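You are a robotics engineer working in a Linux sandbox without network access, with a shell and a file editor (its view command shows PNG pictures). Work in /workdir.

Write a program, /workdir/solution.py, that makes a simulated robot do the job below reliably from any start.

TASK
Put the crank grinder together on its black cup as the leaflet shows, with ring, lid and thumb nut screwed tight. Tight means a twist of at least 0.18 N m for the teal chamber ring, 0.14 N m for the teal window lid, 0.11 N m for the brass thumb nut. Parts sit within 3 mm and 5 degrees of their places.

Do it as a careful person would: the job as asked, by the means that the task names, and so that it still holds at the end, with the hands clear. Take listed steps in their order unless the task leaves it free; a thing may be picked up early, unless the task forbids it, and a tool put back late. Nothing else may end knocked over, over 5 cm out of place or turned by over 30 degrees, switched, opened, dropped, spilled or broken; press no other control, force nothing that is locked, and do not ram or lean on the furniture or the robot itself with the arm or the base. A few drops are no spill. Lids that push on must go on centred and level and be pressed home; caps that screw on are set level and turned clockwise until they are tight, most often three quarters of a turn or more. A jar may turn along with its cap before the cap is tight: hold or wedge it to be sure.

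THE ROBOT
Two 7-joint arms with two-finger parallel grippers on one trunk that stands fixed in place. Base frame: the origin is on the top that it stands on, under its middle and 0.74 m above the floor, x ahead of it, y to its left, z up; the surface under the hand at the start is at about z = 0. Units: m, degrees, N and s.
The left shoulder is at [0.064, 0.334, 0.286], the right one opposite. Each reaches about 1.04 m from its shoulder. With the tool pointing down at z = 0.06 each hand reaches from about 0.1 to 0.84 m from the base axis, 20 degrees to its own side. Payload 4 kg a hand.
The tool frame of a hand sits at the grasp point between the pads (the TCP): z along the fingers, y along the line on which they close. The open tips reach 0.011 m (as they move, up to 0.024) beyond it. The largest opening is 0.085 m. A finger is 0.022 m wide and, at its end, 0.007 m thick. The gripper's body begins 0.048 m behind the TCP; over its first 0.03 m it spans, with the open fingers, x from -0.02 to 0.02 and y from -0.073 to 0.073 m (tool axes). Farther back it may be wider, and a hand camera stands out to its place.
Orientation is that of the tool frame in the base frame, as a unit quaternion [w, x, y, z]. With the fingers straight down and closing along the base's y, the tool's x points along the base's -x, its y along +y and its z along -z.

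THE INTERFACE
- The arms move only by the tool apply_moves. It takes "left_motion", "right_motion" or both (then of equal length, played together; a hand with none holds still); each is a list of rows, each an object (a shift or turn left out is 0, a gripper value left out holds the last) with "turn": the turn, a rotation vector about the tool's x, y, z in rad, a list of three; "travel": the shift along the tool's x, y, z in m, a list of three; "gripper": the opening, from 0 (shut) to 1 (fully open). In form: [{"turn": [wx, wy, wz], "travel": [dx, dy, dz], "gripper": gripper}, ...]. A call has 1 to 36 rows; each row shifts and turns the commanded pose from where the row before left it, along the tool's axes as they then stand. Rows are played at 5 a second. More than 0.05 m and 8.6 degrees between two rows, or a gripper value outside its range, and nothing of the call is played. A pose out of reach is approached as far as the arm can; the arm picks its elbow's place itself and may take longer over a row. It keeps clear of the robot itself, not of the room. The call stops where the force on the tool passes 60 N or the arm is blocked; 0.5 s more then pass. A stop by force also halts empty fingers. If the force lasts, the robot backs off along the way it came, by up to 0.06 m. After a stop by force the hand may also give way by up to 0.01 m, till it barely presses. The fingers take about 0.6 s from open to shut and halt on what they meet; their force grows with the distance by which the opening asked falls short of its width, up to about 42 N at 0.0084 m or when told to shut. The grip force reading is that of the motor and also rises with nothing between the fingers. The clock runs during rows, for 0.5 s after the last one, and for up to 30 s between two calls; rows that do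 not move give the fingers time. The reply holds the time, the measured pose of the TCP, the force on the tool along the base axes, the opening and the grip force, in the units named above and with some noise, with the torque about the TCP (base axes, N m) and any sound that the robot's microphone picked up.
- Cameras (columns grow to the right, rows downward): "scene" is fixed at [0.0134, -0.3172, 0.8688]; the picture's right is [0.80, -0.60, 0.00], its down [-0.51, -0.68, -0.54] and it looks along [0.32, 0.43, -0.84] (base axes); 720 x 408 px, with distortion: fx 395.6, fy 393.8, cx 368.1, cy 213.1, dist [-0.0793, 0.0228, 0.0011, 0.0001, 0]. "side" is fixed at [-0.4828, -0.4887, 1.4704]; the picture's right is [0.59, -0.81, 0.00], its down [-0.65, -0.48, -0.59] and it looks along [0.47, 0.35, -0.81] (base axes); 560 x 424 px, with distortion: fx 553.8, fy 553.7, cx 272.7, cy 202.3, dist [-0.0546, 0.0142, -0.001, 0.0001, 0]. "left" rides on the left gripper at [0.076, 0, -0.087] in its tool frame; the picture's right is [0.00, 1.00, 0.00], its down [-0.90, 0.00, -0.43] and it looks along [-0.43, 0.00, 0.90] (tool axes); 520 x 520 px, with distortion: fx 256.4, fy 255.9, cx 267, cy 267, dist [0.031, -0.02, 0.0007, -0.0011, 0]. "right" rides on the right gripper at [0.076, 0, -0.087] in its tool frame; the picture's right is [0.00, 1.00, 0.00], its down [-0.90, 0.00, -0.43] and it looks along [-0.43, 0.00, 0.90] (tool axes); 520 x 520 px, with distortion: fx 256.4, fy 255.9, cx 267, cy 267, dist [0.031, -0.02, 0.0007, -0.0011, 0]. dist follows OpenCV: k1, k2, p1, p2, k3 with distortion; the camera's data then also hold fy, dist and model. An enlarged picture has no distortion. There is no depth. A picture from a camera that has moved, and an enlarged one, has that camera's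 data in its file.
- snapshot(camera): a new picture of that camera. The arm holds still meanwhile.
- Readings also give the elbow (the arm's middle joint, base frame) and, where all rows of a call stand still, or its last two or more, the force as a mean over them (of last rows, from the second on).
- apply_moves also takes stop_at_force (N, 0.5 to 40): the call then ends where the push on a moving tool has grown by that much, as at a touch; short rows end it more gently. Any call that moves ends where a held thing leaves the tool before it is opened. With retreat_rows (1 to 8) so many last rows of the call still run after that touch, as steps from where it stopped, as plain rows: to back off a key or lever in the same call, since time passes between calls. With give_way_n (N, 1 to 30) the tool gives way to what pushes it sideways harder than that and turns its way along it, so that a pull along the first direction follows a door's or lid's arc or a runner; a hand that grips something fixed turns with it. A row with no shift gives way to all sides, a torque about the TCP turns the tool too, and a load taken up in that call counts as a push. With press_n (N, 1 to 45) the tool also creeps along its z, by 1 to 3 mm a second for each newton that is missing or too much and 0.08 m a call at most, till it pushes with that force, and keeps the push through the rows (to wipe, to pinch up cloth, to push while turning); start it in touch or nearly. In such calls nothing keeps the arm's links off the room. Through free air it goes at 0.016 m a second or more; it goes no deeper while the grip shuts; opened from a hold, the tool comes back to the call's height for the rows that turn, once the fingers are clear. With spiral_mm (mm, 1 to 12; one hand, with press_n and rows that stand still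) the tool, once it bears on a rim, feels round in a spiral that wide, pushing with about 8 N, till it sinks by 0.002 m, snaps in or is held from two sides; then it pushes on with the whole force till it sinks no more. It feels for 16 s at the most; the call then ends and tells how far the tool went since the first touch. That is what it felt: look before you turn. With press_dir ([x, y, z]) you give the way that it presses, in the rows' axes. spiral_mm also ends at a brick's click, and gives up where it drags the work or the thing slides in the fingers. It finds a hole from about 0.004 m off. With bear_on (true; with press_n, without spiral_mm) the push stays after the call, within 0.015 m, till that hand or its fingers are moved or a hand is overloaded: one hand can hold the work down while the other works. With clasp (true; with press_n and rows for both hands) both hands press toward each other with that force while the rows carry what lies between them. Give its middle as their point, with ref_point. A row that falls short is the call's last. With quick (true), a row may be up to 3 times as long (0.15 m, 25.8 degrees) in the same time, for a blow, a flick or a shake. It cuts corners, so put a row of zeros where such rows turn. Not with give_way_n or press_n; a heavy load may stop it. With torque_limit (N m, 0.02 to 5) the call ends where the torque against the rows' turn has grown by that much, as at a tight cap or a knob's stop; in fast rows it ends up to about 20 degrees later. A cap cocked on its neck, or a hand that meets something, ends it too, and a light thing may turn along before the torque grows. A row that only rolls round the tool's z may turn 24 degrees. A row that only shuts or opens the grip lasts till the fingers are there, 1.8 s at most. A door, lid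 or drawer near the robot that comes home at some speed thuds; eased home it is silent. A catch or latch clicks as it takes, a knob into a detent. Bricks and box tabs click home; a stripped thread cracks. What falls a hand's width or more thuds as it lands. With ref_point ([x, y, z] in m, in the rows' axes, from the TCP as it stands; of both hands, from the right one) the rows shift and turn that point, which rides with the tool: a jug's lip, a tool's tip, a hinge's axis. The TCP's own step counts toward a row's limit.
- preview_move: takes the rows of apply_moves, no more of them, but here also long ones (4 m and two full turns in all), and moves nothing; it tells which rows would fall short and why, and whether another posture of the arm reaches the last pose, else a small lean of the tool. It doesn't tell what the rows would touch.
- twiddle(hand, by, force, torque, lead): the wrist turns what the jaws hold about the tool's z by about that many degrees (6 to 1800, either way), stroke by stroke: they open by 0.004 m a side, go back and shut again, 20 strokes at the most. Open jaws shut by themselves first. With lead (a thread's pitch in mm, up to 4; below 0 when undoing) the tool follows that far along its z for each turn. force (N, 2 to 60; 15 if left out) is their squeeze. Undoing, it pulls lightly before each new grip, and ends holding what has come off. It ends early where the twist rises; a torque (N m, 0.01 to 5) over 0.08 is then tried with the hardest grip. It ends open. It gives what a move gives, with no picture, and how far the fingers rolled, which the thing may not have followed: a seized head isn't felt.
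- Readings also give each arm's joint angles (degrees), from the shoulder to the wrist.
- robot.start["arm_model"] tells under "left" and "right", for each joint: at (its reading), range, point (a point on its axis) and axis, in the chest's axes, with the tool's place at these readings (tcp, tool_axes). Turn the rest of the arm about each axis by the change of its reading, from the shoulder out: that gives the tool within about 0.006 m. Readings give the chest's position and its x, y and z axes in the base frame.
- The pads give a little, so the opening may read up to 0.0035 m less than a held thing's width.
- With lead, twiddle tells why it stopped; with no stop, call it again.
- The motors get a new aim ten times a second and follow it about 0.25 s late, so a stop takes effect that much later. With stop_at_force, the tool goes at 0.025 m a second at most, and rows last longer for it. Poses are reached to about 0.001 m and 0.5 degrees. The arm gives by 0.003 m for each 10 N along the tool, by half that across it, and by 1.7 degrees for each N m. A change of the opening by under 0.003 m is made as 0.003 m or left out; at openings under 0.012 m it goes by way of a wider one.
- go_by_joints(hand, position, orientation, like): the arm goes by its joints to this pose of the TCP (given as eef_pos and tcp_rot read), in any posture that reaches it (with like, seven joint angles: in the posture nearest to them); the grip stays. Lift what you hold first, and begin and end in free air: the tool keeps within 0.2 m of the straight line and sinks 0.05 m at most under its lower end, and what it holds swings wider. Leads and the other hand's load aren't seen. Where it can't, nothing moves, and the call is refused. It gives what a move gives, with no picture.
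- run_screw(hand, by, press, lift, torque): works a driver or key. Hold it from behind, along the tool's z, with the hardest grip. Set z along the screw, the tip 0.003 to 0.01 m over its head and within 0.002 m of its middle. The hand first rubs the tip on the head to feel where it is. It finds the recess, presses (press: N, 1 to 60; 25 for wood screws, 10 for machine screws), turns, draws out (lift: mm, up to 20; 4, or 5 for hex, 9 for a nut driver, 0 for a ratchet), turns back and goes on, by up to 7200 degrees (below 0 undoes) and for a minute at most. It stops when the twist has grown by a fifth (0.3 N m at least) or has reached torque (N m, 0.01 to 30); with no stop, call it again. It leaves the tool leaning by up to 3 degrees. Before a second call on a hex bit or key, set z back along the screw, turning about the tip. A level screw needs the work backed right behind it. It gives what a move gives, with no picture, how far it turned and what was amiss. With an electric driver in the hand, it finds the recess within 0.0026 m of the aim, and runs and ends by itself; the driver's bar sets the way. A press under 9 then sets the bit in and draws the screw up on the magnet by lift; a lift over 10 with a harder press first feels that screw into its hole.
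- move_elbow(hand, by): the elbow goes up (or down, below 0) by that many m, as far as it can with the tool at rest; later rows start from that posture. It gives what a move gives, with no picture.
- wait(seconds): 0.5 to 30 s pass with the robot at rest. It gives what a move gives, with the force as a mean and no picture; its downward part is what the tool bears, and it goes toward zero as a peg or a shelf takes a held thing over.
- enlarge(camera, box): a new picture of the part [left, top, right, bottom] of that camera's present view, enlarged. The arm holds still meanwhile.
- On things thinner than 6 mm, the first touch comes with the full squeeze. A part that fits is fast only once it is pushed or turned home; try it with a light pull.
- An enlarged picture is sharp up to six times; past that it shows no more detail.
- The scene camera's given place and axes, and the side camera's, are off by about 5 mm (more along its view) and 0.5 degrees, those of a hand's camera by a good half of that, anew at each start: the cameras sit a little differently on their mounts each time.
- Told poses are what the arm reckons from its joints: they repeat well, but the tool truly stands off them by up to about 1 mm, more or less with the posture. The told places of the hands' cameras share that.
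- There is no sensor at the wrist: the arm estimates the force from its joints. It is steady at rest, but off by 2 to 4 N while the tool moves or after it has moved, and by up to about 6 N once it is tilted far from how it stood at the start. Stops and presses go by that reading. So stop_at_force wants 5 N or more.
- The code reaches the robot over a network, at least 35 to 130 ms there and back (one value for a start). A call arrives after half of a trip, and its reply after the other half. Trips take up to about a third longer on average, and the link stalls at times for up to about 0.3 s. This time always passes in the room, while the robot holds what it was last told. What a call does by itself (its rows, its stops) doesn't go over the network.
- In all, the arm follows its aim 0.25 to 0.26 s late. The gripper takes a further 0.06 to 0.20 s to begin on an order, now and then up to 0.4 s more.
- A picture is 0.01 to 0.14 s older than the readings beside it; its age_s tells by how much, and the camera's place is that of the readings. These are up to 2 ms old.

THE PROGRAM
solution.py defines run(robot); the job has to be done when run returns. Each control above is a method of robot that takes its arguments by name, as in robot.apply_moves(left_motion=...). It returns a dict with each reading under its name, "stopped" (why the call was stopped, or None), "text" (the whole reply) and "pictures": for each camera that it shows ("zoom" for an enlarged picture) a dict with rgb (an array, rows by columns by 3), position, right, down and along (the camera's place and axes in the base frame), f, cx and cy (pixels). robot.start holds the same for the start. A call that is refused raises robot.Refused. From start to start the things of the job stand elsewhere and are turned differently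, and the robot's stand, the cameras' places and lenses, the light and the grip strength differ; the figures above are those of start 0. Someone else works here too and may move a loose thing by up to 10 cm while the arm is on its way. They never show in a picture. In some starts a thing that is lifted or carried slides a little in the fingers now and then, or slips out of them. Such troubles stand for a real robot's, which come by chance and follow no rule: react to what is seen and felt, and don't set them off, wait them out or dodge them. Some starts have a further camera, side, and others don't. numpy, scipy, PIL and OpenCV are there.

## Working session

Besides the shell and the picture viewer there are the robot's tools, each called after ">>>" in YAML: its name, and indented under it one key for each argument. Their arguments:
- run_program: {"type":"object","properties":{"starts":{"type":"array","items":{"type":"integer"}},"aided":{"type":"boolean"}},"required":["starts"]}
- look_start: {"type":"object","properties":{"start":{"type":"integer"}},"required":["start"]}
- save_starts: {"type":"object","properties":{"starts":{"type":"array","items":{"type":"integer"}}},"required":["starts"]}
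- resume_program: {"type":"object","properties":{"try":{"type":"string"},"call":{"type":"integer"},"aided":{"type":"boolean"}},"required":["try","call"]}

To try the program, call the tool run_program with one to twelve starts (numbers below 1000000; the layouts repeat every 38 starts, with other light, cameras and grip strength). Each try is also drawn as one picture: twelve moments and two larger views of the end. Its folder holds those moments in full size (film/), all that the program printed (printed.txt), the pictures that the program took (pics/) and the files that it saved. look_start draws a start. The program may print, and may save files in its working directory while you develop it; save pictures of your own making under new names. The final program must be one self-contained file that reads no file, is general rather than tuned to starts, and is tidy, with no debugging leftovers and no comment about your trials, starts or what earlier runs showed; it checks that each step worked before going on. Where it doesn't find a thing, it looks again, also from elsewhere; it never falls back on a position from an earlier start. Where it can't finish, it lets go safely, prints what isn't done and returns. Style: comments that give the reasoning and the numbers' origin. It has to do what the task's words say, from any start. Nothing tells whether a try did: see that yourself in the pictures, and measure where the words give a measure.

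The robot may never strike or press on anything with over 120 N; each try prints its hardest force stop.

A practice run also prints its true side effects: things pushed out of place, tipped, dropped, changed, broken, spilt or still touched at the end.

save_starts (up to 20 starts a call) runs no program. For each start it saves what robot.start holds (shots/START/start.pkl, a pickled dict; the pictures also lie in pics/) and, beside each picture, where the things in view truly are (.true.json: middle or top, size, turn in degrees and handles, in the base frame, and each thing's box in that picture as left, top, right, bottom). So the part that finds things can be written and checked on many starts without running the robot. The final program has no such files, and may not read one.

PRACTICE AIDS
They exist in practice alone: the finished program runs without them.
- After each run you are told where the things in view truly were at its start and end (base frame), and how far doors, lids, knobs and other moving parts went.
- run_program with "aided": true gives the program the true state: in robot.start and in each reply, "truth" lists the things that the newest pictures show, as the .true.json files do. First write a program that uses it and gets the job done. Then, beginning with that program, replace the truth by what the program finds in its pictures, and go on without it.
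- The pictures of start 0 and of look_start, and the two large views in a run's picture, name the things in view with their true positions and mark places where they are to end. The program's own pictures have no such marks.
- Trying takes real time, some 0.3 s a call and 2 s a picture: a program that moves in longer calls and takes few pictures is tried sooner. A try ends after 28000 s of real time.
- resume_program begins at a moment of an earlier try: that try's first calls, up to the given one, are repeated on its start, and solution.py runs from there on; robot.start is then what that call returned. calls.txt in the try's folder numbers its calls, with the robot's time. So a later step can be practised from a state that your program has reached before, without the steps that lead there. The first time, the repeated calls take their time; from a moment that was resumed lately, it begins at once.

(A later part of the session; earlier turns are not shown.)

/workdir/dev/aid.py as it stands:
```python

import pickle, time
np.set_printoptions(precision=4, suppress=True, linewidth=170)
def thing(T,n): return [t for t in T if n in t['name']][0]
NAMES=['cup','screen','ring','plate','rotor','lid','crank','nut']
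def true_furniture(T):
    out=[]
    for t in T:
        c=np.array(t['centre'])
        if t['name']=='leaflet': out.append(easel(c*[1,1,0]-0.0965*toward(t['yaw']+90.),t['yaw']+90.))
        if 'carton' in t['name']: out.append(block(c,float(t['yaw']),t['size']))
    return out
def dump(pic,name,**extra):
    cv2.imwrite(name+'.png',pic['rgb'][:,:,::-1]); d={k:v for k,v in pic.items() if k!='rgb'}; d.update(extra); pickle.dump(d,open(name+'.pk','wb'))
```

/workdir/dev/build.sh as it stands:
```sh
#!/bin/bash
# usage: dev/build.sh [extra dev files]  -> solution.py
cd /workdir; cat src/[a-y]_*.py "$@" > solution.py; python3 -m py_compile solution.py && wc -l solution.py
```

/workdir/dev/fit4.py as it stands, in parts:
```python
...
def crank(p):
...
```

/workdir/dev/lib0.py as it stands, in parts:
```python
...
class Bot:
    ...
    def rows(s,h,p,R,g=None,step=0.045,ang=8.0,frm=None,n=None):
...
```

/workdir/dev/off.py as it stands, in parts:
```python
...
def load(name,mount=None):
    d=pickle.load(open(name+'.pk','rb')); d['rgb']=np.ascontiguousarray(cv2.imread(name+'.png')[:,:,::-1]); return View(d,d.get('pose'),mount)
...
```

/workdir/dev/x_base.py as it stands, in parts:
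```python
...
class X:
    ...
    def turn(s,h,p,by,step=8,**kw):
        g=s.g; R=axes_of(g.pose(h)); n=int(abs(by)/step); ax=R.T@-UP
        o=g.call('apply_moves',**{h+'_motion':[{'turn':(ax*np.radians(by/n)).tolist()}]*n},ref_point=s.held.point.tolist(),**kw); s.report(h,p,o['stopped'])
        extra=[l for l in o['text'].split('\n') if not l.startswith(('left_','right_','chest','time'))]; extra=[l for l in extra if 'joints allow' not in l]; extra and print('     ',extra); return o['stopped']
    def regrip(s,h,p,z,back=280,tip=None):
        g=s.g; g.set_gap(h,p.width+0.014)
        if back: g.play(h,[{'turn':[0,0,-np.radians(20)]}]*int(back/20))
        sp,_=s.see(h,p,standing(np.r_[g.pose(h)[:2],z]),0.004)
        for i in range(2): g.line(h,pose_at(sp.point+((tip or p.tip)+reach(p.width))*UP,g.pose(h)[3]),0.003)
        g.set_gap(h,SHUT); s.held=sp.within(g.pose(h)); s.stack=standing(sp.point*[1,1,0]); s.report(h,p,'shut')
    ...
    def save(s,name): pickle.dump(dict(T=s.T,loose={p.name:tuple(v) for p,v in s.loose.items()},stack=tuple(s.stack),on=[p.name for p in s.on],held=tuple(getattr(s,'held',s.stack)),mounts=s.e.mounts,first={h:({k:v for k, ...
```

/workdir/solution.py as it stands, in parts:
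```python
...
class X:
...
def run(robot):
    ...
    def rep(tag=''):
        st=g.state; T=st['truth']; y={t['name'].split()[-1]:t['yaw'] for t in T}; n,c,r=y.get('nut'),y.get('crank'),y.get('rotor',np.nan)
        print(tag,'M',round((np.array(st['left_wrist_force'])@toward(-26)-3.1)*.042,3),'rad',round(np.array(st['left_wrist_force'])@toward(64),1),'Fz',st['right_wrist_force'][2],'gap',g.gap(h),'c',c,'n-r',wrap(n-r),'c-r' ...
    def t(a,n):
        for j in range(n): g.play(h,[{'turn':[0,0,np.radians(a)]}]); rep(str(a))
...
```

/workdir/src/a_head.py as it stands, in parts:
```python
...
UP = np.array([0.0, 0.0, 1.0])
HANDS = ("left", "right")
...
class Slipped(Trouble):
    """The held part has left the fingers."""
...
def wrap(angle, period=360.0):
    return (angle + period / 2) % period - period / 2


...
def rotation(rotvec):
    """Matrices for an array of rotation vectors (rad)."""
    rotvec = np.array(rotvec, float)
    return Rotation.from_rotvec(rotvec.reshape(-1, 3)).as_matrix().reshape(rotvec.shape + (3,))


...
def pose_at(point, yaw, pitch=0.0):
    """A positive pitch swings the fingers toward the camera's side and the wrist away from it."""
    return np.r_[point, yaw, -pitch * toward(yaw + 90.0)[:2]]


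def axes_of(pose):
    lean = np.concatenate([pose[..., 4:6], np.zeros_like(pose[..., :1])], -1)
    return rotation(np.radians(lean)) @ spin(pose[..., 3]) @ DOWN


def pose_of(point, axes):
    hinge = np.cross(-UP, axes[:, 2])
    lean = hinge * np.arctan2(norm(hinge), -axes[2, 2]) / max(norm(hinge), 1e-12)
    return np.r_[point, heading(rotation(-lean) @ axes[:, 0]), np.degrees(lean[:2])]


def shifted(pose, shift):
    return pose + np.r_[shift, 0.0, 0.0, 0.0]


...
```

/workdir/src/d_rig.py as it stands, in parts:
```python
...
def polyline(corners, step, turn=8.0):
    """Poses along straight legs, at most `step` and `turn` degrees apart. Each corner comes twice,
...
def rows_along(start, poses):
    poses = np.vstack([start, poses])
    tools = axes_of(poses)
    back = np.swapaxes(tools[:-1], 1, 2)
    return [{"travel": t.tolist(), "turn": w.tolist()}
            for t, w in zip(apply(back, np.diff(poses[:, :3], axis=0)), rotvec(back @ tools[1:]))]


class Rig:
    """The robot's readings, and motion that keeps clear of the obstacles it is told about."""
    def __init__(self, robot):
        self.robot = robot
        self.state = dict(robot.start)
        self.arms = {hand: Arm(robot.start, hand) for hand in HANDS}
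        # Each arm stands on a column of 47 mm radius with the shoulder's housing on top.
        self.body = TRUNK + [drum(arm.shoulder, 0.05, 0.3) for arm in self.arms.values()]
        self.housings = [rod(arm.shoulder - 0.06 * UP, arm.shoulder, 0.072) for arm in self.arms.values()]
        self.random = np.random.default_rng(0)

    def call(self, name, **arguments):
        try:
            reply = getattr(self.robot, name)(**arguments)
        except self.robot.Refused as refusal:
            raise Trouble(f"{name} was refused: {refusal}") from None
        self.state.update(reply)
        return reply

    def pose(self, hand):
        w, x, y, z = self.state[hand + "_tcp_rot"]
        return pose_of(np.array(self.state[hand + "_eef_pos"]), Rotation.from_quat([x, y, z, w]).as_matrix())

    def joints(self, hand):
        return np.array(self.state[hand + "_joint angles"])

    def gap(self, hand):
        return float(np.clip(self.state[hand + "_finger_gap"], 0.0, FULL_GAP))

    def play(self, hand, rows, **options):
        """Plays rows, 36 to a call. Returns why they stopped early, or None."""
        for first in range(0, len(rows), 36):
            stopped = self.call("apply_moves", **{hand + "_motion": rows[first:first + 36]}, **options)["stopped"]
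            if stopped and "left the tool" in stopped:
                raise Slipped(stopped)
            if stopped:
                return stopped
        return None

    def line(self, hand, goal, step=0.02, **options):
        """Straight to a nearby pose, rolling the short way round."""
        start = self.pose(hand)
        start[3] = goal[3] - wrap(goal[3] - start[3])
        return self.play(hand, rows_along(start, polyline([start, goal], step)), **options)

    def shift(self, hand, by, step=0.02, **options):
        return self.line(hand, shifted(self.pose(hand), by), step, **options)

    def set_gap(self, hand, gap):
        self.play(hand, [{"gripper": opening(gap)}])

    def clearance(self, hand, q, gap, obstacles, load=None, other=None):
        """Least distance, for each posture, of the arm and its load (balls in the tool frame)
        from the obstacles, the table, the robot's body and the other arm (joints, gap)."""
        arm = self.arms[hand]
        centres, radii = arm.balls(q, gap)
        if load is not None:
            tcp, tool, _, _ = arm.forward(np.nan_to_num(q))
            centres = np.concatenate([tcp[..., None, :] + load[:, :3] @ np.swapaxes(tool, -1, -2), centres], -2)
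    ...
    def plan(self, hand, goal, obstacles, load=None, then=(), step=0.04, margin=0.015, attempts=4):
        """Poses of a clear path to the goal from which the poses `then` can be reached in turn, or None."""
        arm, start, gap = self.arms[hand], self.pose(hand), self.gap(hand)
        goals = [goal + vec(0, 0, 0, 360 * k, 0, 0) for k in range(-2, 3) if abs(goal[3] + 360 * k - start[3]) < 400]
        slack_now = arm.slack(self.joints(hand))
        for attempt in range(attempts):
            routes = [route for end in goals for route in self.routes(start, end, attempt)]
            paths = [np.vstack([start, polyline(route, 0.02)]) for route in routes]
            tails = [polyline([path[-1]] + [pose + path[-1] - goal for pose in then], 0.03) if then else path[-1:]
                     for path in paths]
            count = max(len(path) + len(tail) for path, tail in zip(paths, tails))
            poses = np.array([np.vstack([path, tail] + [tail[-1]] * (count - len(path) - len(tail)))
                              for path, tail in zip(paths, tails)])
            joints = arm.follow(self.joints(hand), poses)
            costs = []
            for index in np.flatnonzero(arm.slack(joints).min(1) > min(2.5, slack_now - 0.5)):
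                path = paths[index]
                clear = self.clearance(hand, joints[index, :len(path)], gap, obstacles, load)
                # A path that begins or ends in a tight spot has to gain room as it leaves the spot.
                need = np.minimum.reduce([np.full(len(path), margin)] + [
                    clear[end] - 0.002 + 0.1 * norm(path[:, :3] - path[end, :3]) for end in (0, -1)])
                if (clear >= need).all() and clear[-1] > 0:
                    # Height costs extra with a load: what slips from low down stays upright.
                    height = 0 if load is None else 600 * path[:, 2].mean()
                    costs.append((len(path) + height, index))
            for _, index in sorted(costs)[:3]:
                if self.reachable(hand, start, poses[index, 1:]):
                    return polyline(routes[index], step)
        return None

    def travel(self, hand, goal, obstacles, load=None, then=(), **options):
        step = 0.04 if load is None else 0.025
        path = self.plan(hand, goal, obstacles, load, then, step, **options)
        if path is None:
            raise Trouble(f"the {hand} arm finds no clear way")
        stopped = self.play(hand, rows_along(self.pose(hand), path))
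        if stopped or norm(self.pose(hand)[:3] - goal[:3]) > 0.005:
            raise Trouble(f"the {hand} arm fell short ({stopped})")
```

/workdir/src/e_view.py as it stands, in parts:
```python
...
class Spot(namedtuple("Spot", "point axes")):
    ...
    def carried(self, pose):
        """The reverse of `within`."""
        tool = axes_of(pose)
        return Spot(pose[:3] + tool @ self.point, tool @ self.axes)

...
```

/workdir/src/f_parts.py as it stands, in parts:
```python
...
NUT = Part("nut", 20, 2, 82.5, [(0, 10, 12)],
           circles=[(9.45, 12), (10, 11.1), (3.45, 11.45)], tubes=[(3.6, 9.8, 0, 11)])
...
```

```bash
cd /workdir
cat > dev/e9.py <<'E'
def run(robot):
    s=X(robot,'/workdir/runs/018_start4/st0.pk'); g=s.g; h='right'; B='left'; s.cyaw=64.
    def rep(tag=''):
        st=g.state; T=st['truth']; y={t['name'].split()[-1]:t['yaw'] for t in T}; n,c,r=y.get('nut'),y.get('crank'),y.get('rotor',np.nan)
        print('>>',tag,'Fz',st['right_wrist_force'][2],'z',round(g.pose(h)[2]*1000,1),'gap',g.gap(h),'c',c,'n-r',wrap(n-r),'c-r',wrap(c-r),'tilt',thing(T,'crank')['tilt'],'cup',y.get('cup'),round(g.pose(h)[3]))
    def turn(by,step=7):
        R=axes_of(g.pose(h)); n=int(abs(by)/step); ax=R.T@-UP
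        g.call('apply_moves',right_motion=[{'turn':(ax*np.radians(by/n)).tolist(),'travel':[0,0,0.001*by/360/n]}]*n,ref_point=s.held.point.tolist())
    s.report=lambda *a:0; s.log=lambda *a:0
    rep('start'); g.shift(h,-0.006*UP,0.002); rep('press'); turn(120); rep(); turn(120); rep(); g.shift(h,0.005*UP,0.002); z=0.0875
    for k in range(8):
        s.regrip(h,NUT,z,tip=0.0035); z=s.held.carried(g.pose(h)).point[2]; rep(f'shut {z*1000:.1f}')
        g.shift(h,-0.006*UP,0.002); turn(140); rep(); turn(140); rep(); g.shift(h,0.005*UP,0.002); z-=0.0007
    s.save('st.pk')
E
dev/build.sh dev/aid.py dev/x_base.py dev/e9.py
```

```text
843 solution.py
```

>>> resume_program:
  try: "018_start4"
  call: 335
  aided: true

```text
start 4: the program ran to its end; ended at 689 s after 84 calls; force stops 0; side effects: gr nut is still touched; picture: runs/028_start4/film.png
truly, at the start (base frame, m): black catch cup middle [0.415, -0.105, 0.011], turned -65.0 degrees; gold sifting screen middle [0.531, 0.26, 0.006], turned -34.0 degrees; red toothed plate middle [0.439, -0.29, 0.008], turned -92.0 degrees; purple rotor middle [0.214, 0.134, 0.021], turned 147.0 degrees; grinder crank middle [0.42, 0.067, 0.015], turned 21.0 degrees; teal chamber ring middle [0.42, -0.008, 0.017], turned -93.0 degrees; teal window lid middle [0.436, 0.239, 0.011], turned -13.0 degrees; brass thumb nut middle [0.376, 0.167, 0.006], turned -44.0 degrees; stock carton middle [0.4, -0.47, 0.045], turned -87.0 degrees; leaflet middle [0.699, 0.03, 0.133], turned -90.0 degrees
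truly, at the end (base frame, m): black catch cup middle [0.426, -0.111, 0.012], turned 8.0 degrees; gold sifting screen middle [0.426, -0.11, 0.024], turned -1.0 degrees; red toothed plate middle [0.426, -0.111, 0.055], turned 127.0 degrees; purple rotor middle [0.426, -0.111, 0.075], turned 72.0 degrees; grinder crank middle [0.407, -0.103, 0.092], turned 157.0 degrees; teal chamber ring middle [0.426, -0.11, 0.034], turned 107.0 degrees; teal window lid middle [0.426, -0.11, 0.058], turned -71.0 degrees; brass thumb nut middle [0.426, -0.111, 0.091], turned 148.0 degrees; stock carton middle [0.4, 0.53, 0.045], turned -93.0 degrees; leaflet middle [0.699, 0.03, 0.133], turned -90.0 degrees; stock carton middle [0.4, -0.47, 0.045], turned -87.0 degrees
>> start Fz -0.3 z 114.5 gap 0.0192 c 64.0 n-r 53.0 c-r 90.0 tilt 8 cup 21.0 131
>> press Fz 11.6 z 113.9 gap 0.0192 c 64.0 n-r 53.0 c-r 90.0 tilt 8 cup 21.0 131
>>  Fz 8.7 z 112.8 gap 0.0192 c 62.0 n-r -65.0 c-r 90.0 tilt 7 cup 21.0 11
>>  Fz 6.7 z 112.3 gap 0.0192 c 62.0 n-r 175.0 c-r 90.0 tilt 7 cup 21.0 -108
>> shut 87.3 Fz -0.5 z 115.6 gap 0.0198 c 61.0 n-r 176.0 c-r 90.0 tilt 7 cup 21.0 171
>>  Fz 6.6 z 112.9 gap 0.0192 c 59.0 n-r 46.0 c-r 90.0 tilt 8 cup 19.0 32
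>>  Fz 4.6 z 112.5 gap 0.0192 c 53.0 n-r -88.0 c-r 90.0 tilt 7 cup 15.0 -109
>> shut 86.8 Fz 0.0 z 114.6 gap 0.0198 c 53.0 n-r -88.0 c-r 90.0 tilt 8 cup 15.0 171
>>  Fz 6.3 z 111.6 gap 0.0195 c 51.0 n-r 144.0 c-r 90.0 tilt 7 cup 15.0 32
>>  Fz 4.7 z 111.2 gap 0.0192 c 48.0 n-r 7.0 c-r 90.0 tilt 7 cup 14.0 -108
>> shut 86.3 Fz -0.4 z 113.9 gap 0.0198 c 48.0 n-r 7.0 c-r 90.0 tilt 7 cup 14.0 171
>>  Fz 7.2 z 111.0 gap 0.0195 c 46.0 n-r -121.0 c-r 90.0 tilt 8 cup 14.0 31
>>  Fz 3.0 z 110.5 gap 0.0192 c 43.0 n-r 102.0 c-r 90.0 tilt 7 cup 14.0 -109
>> shut 85.4 Fz -0.8 z 113.1 gap 0.0198 c 44.0 n-r 102.0 c-r 90.0 tilt 7 cup 14.0 171
>>  Fz 6.4 z 110.8 gap 0.0192 c 42.0 n-r -27.0 c-r 90.0 tilt 8 cup 14.0 32
>>  Fz 3.0 z 110.3 gap 0.0192 c 37.0 n-r -162.0 c-r 90.0 tilt 7 cup 11.0 -109
>> shut 84.6 Fz -0.6 z 112.7 gap 0.0198 c 38.0 n-r -162.0 c-r 90.0 tilt 7 cup 11.0 171
>>  Fz 5.1 z 109.9 gap 0.0195 c 37.0 n-r 67.0 c-r 90.0 tilt 8 cup 11.0 31
>>  Fz 1.9 z 109.4 gap 0.0192 c 34.0 n-r -69.0 c-r 90.0 tilt 6 cup 10.0 -109
>> shut 83.7 Fz -0.1 z 112.1 gap 0.0198 c 34.0 n-r -69.0 c-r 89.0 tilt 7 cup 11.0 171
>>  Fz 8.0 z 109.0 gap 0.0195 c 30.0 n-r 163.0 c-r 88.0 tilt 5 cup 10.0 32
>>  Fz 5.4 z 108.6 gap 0.0192 c 26.0 n-r 27.0 c-r 88.0 tilt 3 cup 9.0 -109
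>> shut 83.4 Fz 0.7 z 111.1 gap 0.0198 c 27.0 n-r 28.0 c-r 88.0 tilt 4 cup 9.0 171
>>  Fz 7.2 z 108.6 gap 0.0192 c 25.0 n-r -103.0 c-r 87.0 tilt 2 cup 9.0 31
>>  Fz 6.5 z 108.0 gap 0.0192 c 24.0 n-r 118.0 c-r 86.0 tilt 0 cup 9.0 -109
>> shut 82.6 Fz -0.1 z 110.1 gap 0.0198 c 24.0 n-r 118.0 c-r 86.0 tilt 0 cup 9.0 171
>>  Fz 5.4 z 107.0 gap 0.0192 c -64.0 n-r 75.0 c-r 84.0 tilt 0 cup 9.0 31
>>  Fz 1.8 z 106.6 gap 0.0192 c 157.0 n-r 75.0 c-r 84.0 tilt 0 cup 9.0 -109
```

```bash
cd /workdir
python3 dev/mont.py 8 240 $(for i in $(seq 0 37); do ls shots/$i/pics/000_scene.png; done); cat dev/mont.py; cat dev/e5.py
```

```text
import sys,cv2,numpy as np
def mont(files,cols,size=400,out='/tmp/m.png',rot=False):
    ims=[]
    for f in files:
        i=cv2.imread(f) if isinstance(f,str) else f
        o=np.zeros((size,size,3),np.uint8)
        if i is not None:
            if rot: i=cv2.rotate(i,cv2.ROTATE_180)
            k=size/max(i.shape[:2]); i=cv2.resize(i,None,fx=k,fy=k,interpolation=cv2.INTER_AREA); o[:i.shape[0],:i.shape[1]]=i[:size,:size]
        if isinstance(f,str): cv2.putText(o,f.split('/')[-1][:-4],(3,14),0,0.5,(0,255,255),1)
        ims.append(o)
    while len(ims)%cols: ims.append(np.zeros((size,size,3),np.uint8))
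    cv2.imwrite(out,np.vstack([np.hstack(ims[i:i+cols]) for i in range(0,len(ims),cols)]))
if __name__=='__main__':
    a=sys.argv[1:]; rot='-r' in a; a=[x for x in a if x!='-r']
    mont(a[2:],int(a[0]),int(a[1]),rot=rot)
CAMP=np.array([0.076,0,-0.087]); CAMA=np.array([-0.431,0,0.9024])
def run(robot):
    g=Rig(robot); T=robot.start['truth']; obs=true_furniture(T)
    P={n:np.array(thing(T,n)['centre']) for n in NAMES if any(n in t['name'] for t in T)}
    obs+=[drum(c,0.03,c[2]*2) for c in P.values()]
    def zoom(h,c,name,half=0.04):
        p=g.pose(h); R=axes_of(p); d=(c-p[:3])@R-CAMP; z=d@CAMA; u=267+256*np.array([d[1],d@[-0.9024,0,-0.431]])/z; w=max(44,256*half/z)
        o=g.call('enlarge',camera=h,box=[int(np.clip(v,0,520)) for v in (u[0]-w,u[1]-w,u[0]+w,u[1]+w)]); dump(o['pictures']['zoom'],name,pose=p,hand=h,truth=o['truth'])
    park={h:pose_at([0.26,0.58*s,0.33],55.*s) for h,s in (('left',1),('right',-1))}
    for h in HANDS: g.shift(h,[0,0,max(0,0.33-g.pose(h)[2])],0.04)
    for h,s in (('left',1),('right',-1)):
        t=time.time(); g.travel(h,park[h],obs); print(h,'parked',g.joints(h),g.state['time_s'])
    for c in ('scene','side'):
        o=g.call('snapshot',camera=c); dump(o['pictures'][c],'survey_'+c,truth=T)
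    for h,s in (('left',1),('right',-1)):
        for i,(x,y,yaw,pitch) in enumerate(((0.36,0.33,0,0),(0.27,0.08,0,-10),(0.33,0.12,150,0))):
            try: g.travel(h,pose_at([x,y*s,0.33],-yaw*s*1.,pitch),obs)
            except Trouble as e: print(e); continue
            o=g.call('snapshot',camera=h); dump(o['pictures'][h],f'survey_{h}{i}',truth=T,pose=g.pose(h)); print(h,i,g.joints(h))
        for n,c in P.items():
            if (c[1]>0)!=(s<0) and False: continue
            d=[norm(c[:2]-g.arms[k].shoulder[:2]) for k in (h,OTHER[h])]
            if not 0.27<d[0]<0.62 or (0.27<d[1]<d[0]): continue
            az=heading(c-g.arms[h].shoulder); top=c*[1,1,2]
            for i,(dy,dz,off) in enumerate(((-100,0.05,0),(-100,0.11,0),(0,0.045,0.07),(0,0.06,0),(100,0.05,0))):
                try: g.travel(h,pose_at(top+dz*UP-off*toward(az+dy),az+dy),obs,attempts=1)
                except Trouble as e: print(n,i,e); continue
                zoom(h,top-0.005*UP,f'{n}{i}',0.04 if n!='nut' else 0.02)
        g.travel(h,park[h],obs); print(h,'parked',g.joints(h),g.state['time_s'])
```

View /tmp/m.png

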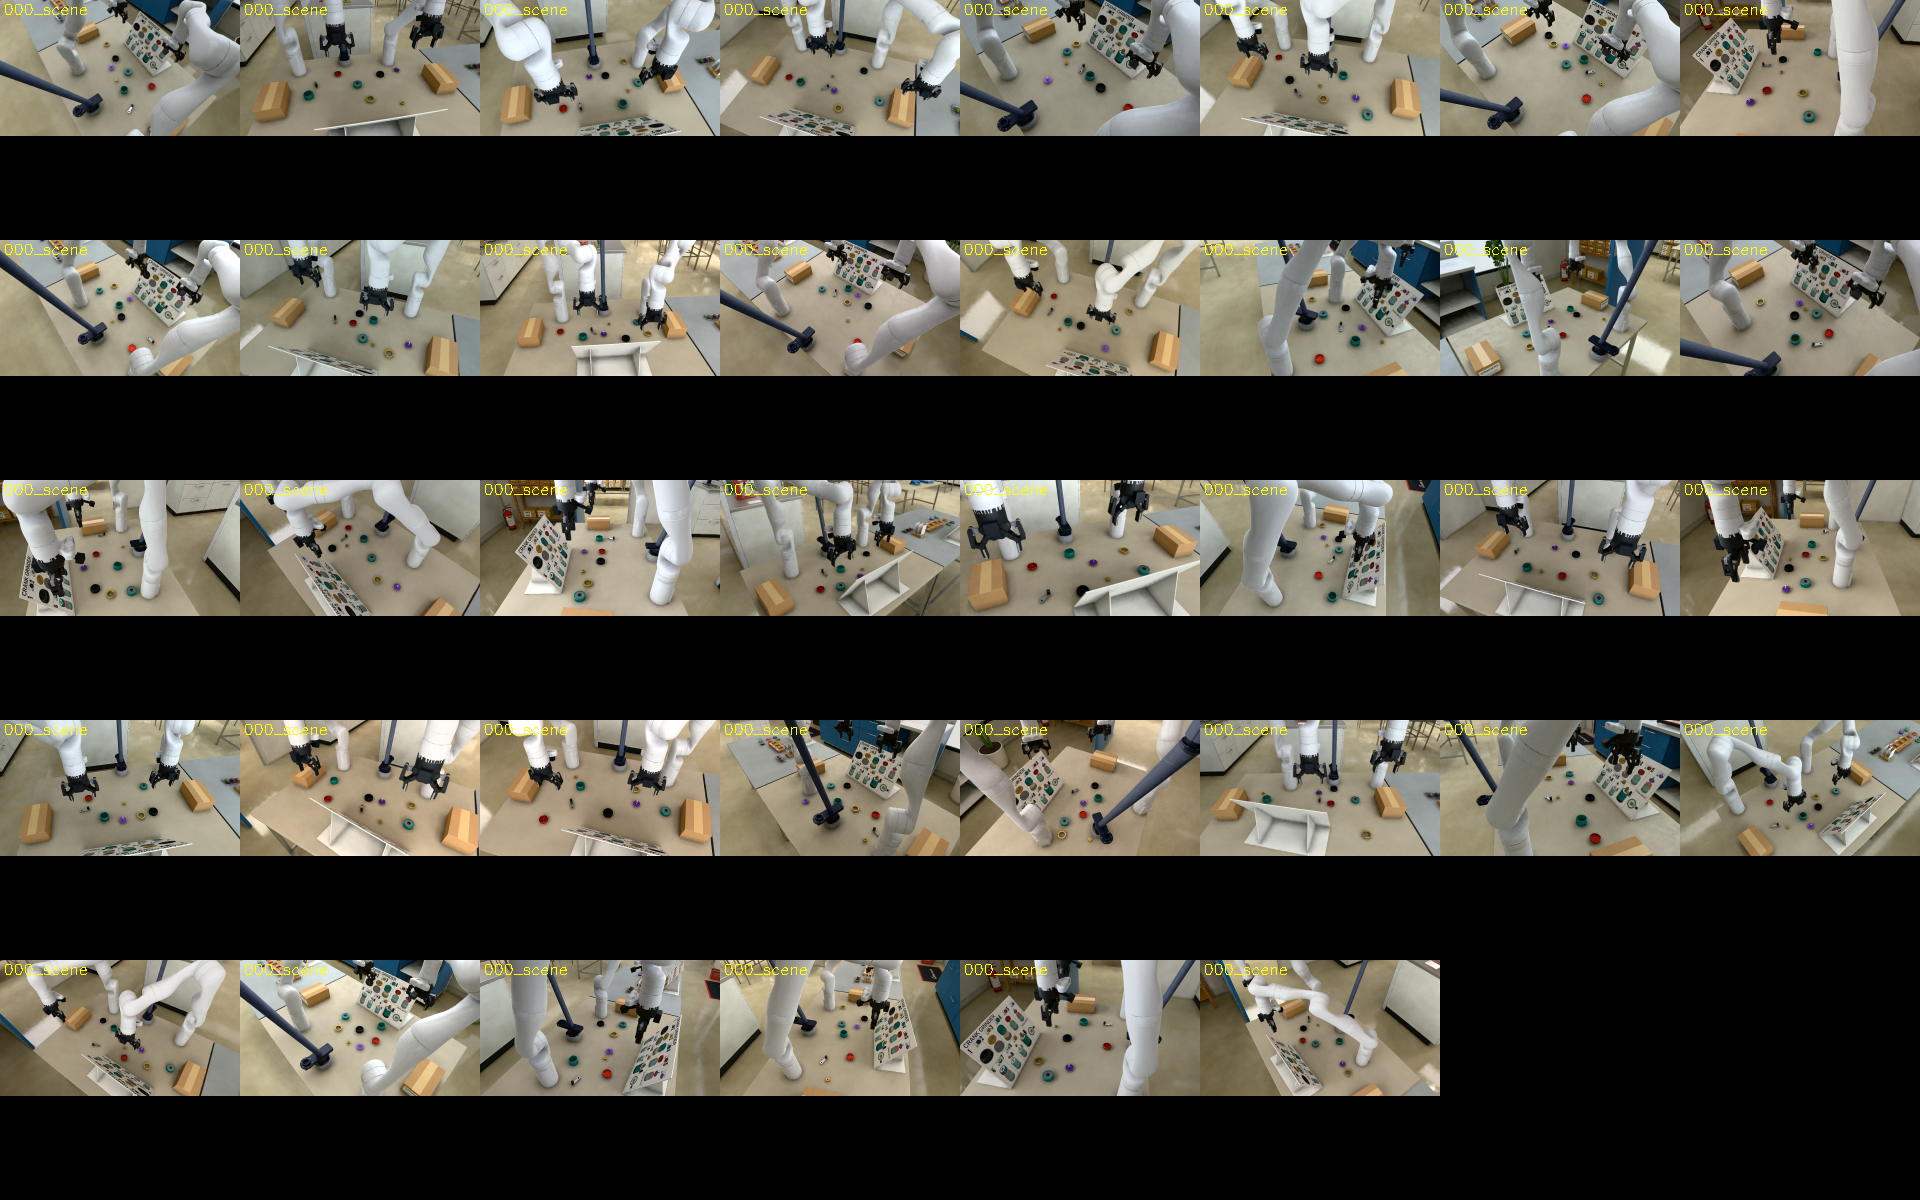

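```bash
cd /workdir && cat dev/off.py && cat > dev/lay.py <<'E'
import json,glob,numpy as np,cv2
def truth(i):
    T={}
    for f in sorted(glob.glob(f'/workdir/shots/{i}/pics/*.true.json')):
        d=json.load(open(f)); d=d['things'] if isinstance(d,dict) and 'things' in d else d
        for t in d:
            k=t['name']+(('L' if t['centre'][1]>0 else 'R') if 'carton' in t['name'] else '')
            T[k]=t
    return list(T.values())
if __name__=='__main__':
    im=np.full((900,1100,3),255,np.uint8); P=lambda p:(int(550-p[1]*650),int(700-p[0]*650))
    col={'cup':(0,0,0),'screen':(0,200,255),'ring':(150,150,0),'plate':(0,0,255),'rotor':(200,0,150),'lid':(200,200,0),'crank':(128,128,128),'nut':(0,120,200)}
    for i in range(38):
        T=truth(i); s=''
        for t in T:
            n=t['name'].split()[-1]; c=t['centre']
            if n in col: cv2.circle(im,P(c),5,col[n],-1)
            else:
                a=np.radians(t['yaw']); u=np.array([np.cos(a),np.sin(a)])*t['size'][0]/2; v=np.array([-np.sin(a),np.cos(a)])*t['size'][1]/2; c2=np.array(c[:2])
                cv2.polylines(im,[np.array([P(c2+x*u+y*v) for x,y in((1,1),(1,-1),(-1,-1),(-1,1))])],True,(0,160,0) if n=='leaflet' else (60,120,200),1)
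                s+=f" {n[:4]}({c[0]:.2f},{c[1]:.2f},{t['yaw']:.0f})"
        cup=[t for t in T if 'cup' in t['name']]
        print(i,len(T),cup and cup[0]['centre'][:2],s)
    for c,r in(((0,0),.053),((.06,.33),.05),((.06,-.33),.05)): cv2.circle(im,P(c),int(r*650),(255,0,0),2)
    for x in np.arange(-.2,1.01,.2): cv2.line(im,P((x,.8)),P((x,-.8)),(220,220,220)); cv2.putText(im,f'{x:.1f}',P((x,.83)),0,.4,0)
    for y in np.arange(-.8,.81,.2): cv2.line(im,P((-.2,y)),P((1,y)),(220,220,220)); cv2.putText(im,f'{y:.1f}',P((-.25,y)),0,.4,0)
    cv2.imwrite('/tmp/lay.png',im)
E
python3 dev/lay.py; python3 dev/mont.py 4 400 runs/008_start9/survey_*.png
```

```text
import glob,sys,os,pickle,json,time
for f in sorted(glob.glob('/workdir/src/[a-y]_*.py')): exec(compile(open(f).read(),f,'exec'))
exec(open('/workdir/dev/aid.py').read())
sys.path.insert(0,'/workdir/dev'); from mont import mont
def load(name,mount=None):
    d=pickle.load(open(name+'.pk','rb')); d['rgb']=np.ascontiguousarray(cv2.imread(name+'.png')[:,:,::-1]); return View(d,d.get('pose'),mount)
def overlay(view,shape,spot,gap=None,k=1,gamma=0.7,text=''):
    im=cv2.resize(view.rgb[:,:,::-1],None,fx=k,fy=k,interpolation=cv2.INTER_CUBIC); im=(255*(im/255.)**gamma).astype(np.uint8)
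    for u in view.project(spot.place(shape.points[shape.visible(view,spot,gap)])): cv2.circle(im,tuple(np.int32(((u+.5)*k-.5)*16)),12,(0,0,255) if im[...,2].mean()<1.3*im[...,1].mean() else (0,255,0),-1,cv2.LINE_AA,4)
    cv2.putText(im,text,(4,22),0,0.7,(0,255,255),2)
    return im
0 11 [0.354, 0.243]  leaf(0.60,0.14,-95) cart(0.30,0.63,-93) cart(0.30,-0.37,-87)
1 10 [0.201, 0.228]  leaf(0.65,0.08,-92) cart(0.35,0.58,-93)
2 10 [0.128, 0.06]  leaf(0.56,0.04,-93) cart(0.25,0.48,-93)
3 10 [0.162, 0.245]  cart(0.40,0.53,-93) leaf(0.69,0.08,-89)
4 10 [0.415, -0.105]  cart(0.40,-0.47,-87) leaf(0.70,0.03,-90)
5 10 [0.385, -0.177]  leaf(0.71,0.02,-89) cart(0.40,-0.47,-87)
6 11 [0.525, 0.265]  leaf(0.70,-0.10,-90) cart(0.40,0.43,-93) cart(0.40,-0.57,-87)
7 11 [0.42, -0.228]  leaf(0.71,-0.11,-91) cart(0.40,-0.57,-87) cart(0.40,0.43,-93)
8 10 [0.223, 0.028]  leaf(0.54,-0.04,-91) cart(0.25,-0.42,-87)
9 11 [0.205, -0.011]  leaf(0.67,0.03,-86) cart(0.40,-0.47,-87) cart(0.40,0.53,-93)
10 10 [0.327, 0.126]  leaf(0.56,0.01,-90) cart(0.25,0.48,-93)
11 11 [0.5, -0.148]  leaf(0.71,0.10,-91) cart(0.40,-0.47,-87) cart(0.40,0.53,-93)
12 10 [0.418, -0.022]  leaf(0.68,0.16,-84) cart(0.40,-0.47,-87)
13 10 [0.165, 0.259]  leaf(0.39,0.33,-45) cart(0.51,-0.23,-42)
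14 10 [0.389, -0.225]  cart(0.40,-0.47,-87) leaf(0.70,0.03,-90)
15 10 [0.313, 0.148]  leaf(0.58,0.17,-90) cart(0.30,-0.37,-87)
16 11 [0.354, 0.24]  leaf(0.59,0.17,-85) cart(0.30,0.63,-93) cart(0.30,-0.37,-87)
17 10 [0.38, -0.141]  leaf(0.58,0.14,-95) cart(0.30,-0.37,-87)
18 11 [0.361, 0.056]  leaf(0.66,0.12,-86) cart(0.40,0.53,-93) cart(0.40,-0.47,-87)
19 9 [0.205, 0.241]  leaf(0.55,-0.03,-92)
20 10 [0.448, -0.04]  leaf(0.61,0.10,-91) cart(0.30,-0.42,-87)
21 10 [0.324, 0.22]  leaf(0.53,-0.02,-91) cart(0.25,0.48,-93)
22 11 [0.189, 0.112]  leaf(0.61,0.03,-89) cart(0.30,0.53,-93) cart(0.30,-0.47,-87)
23 10 [0.36, 0.248]  leaf(0.53,0.13,-89) cart(0.25,0.63,-93)
24 11 [0.441, 0.111]  leaf(0.70,-0.12,-93) cart(0.40,0.43,-93) cart(0.40,-0.57,-87)
25 11 [0.285, 0.005]  leaf(0.59,0.11,-96) cart(0.30,-0.47,-87) cart(0.30,0.53,-93)
26 11 [0.4, 0.013]  leaf(0.62,0.10,-91) cart(0.35,-0.52,-87) cart(0.35,0.48,-93)
27 10 [0.301, 0.188]  leaf(0.50,0.11,-91) cart(0.20,0.53,-93)
28 10 [0.341, -0.103]  leaf(0.36,0.33,-45) cart(0.54,-0.26,-42)
29 10 [0.107, -0.004]  leaf(0.51,-0.28,-102) cart(0.30,0.33,-93)
30 11 [0.487, -0.022]  leaf(0.70,-0.04,-89) cart(0.40,-0.47,-87) cart(0.40,0.53,-93)
31 11 [0.427, 0.144]  leaf(0.68,0.20,-89) cart(0.40,-0.37,-87) cart(0.40,0.63,-93)
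32 10 [0.23, -0.331]  leaf(0.60,0.10,-93) cart(0.35,-0.52,-87)
33 10 [0.321, 0.027]  leaf(0.61,0.05,-89) cart(0.30,-0.47,-87)
34 10 [0.109, 0.209]  leaf(0.54,-0.04,-93) cart(0.25,0.48,-93)
35 10 [0.39, 0.254]  leaf(0.59,0.04,-84) cart(0.30,0.53,-93)
36 10 [0.425, -0.011]  leaf(0.70,0.17,-89) cart(0.40,-0.37,-87)
37 10 [0.275, -0.178]  leaf(0.52,0.14,-87) cart(0.25,-0.42,-87)
```

View /tmp/lay.png

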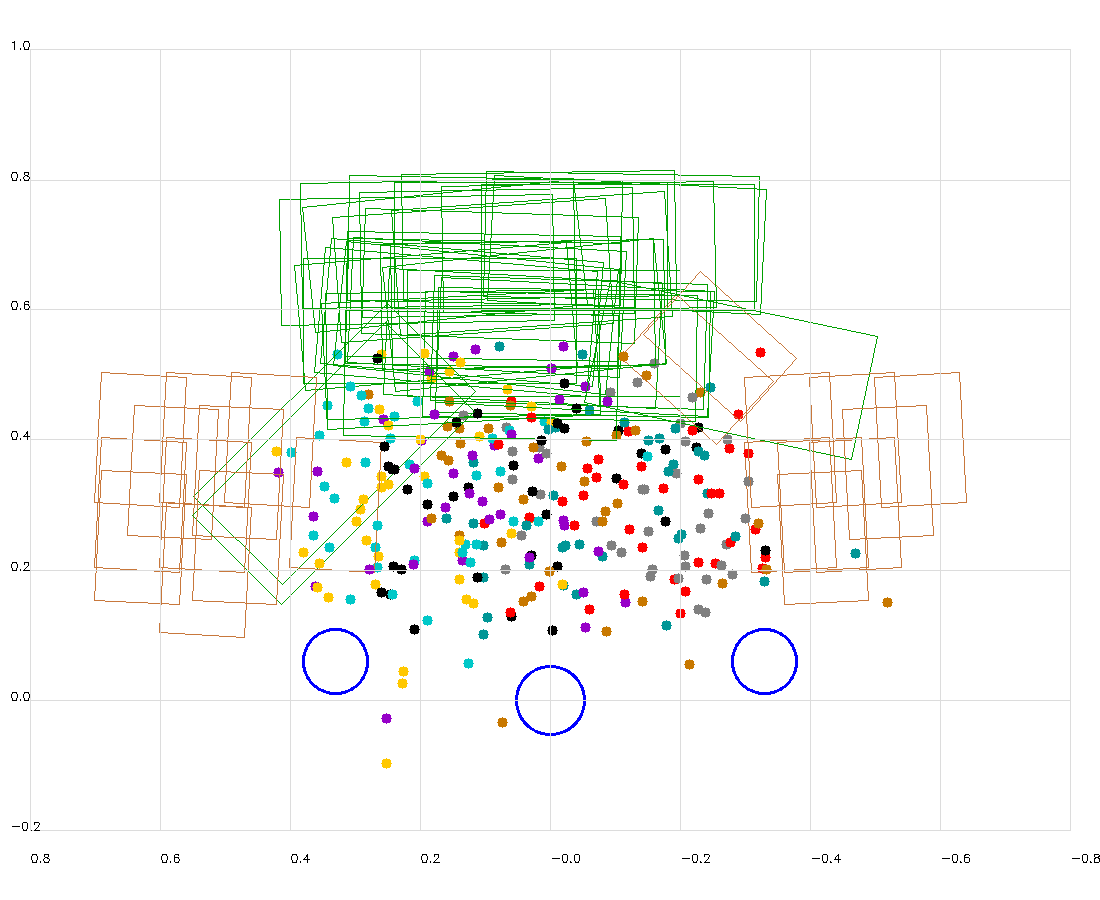

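View /tmp/m.png

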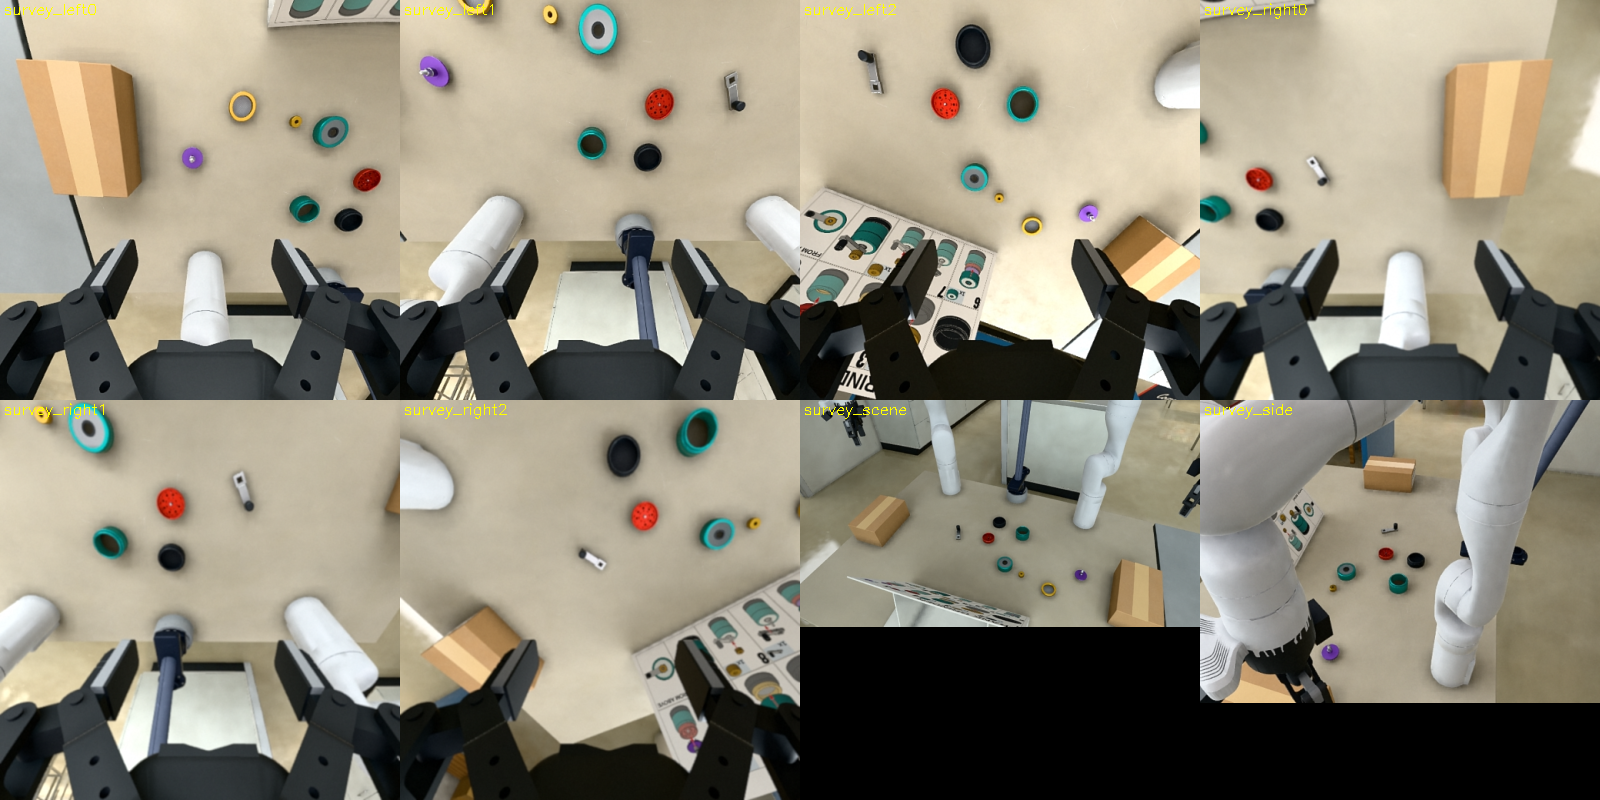

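```bash
cd /workdir && cp -r src dev/src_old1 && python3 - <<'E'
s=open('src/d_rig.py').read()
s=s.replace('''        self.random = np.random.default_rng(0)
''','''        self.random = np.random.default_rng(0)
        # Rows count from the pose last commanded, which friction keeps up to 1 mm from the measured one.
        self.aims = {hand: self.pose(hand) for hand in HANDS}
''')
a=s.index('    def play('); b=s.index('    def set_gap(')
s=s[:a]+'''    def play(self, hand, rows, **options):
        """Plays rows, 36 to a call. Returns why they stopped early, or None."""
        for first in range(0, len(rows), 36):
            batch = rows[first:first + 36]
            stopped = self.call("apply_moves", **{hand + "_motion": batch}, **options)["stopped"]
            if stopped:
                self.aims[hand] = self.pose(hand)
                if "left the tool" in stopped:
                    raise Slipped(stopped)
                return stopped
            point, tool = self.aims[hand][:3], axes_of(self.aims[hand])
            for row in batch:
                point, tool = point + tool @ row.get("travel", np.zeros(3)), tool @ rotation(row.get("turn", np.zeros(3)))
            self.aims[hand] = pose_of(point, tool)
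        return None

    def glide(self, hand, poses, **options):
        return self.play(hand, rows_along(self.aims[hand], poses), **options)

    def line(self, hand, goal, step=0.02, **options):
        """Straight to a nearby pose, rolling the short way round."""
        start = self.aims[hand].copy()
        start[3] = goal[3] - wrap(goal[3] - start[3])
        return self.glide(hand, polyline([start, goal], step), **options)

    def shift(self, hand, by, step=0.02, **options):
        return self.line(hand, shifted(self.aims[hand], by), step, **options)

'''+s[b:]
s=s.replace("arm, start, gap = self.arms[hand], self.pose(hand), self.gap(hand)","arm, start, gap = self.arms[hand], self.aims[hand], self.gap(hand)")
s=s.replace("stopped = self.play(hand, rows_along(self.pose(hand), path))","stopped = self.glide(hand, path)")
open('src/d_rig.py','w').write(s)
E
cat > dev/e10.py <<'E'
def run(robot):
    g=Rig(robot); T=robot.start['truth']; obs=[lambda p:p[...,2]-0.28]; t0=time.time()
    def err(h): d=g.pose(h)-g.aims[h]; d[3]=wrap(d[3]); return np.round(d*[1000,1000,1000,1,1,1],1)
    def go(h,pose):
        try: g.travel(h,pose,obs)
        except Trouble as e: print('TROUBLE',h,pose,e,g.joints(h)); return False
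        E.append(err(h)); return True
    E=[]
    for h in HANDS: g.shift(h,[0,0,max(0,0.40-g.pose(h)[2])],0.04); E.append(err(h))
    for h in HANDS:
        q=g.joints(h); t=g.state['time_s']
        try: o=g.call('move_elbow',hand=h,by=0.3); print(h,q,'->',g.joints(h),round(g.state['time_s']-t,1),o['stopped'],err(h))
        except Trouble as e: print(e)
    park=lambda s,pitch:pose_at([0.36,0.46*s,0.40],0.,pitch)
    sides=sorted((('left',1),('right',-1)),key=lambda k:-k[1]*g.pose(k[0])[1])
    for h,s in sides: go(h,park(s,-20))
    for h,s in sides:
        for i,p in enumerate((park(s,-20),pose_at([0.27,0.15*s,0.40],0,-15),pose_at([0.33,0.12*s,0.40],0,20),park(s,15))):
            if i and not go(h,p): continue
            o=g.call('snapshot',camera=h); dump(o['pictures'][h],f'survey_{h}{i}',truth=o['truth'],pose=g.pose(h),joints={k:g.joints(k) for k in HANDS})
    g.set_gap('left',0); print('grip',g.state['left_grip_force'],'err',np.abs(E).mean(0).round(2),np.abs(E).max(0),E[-1],'real',round(time.time()-t0))
E
dev/build.sh dev/aid.py dev/e10.py
```

```text
747 solution.py
```

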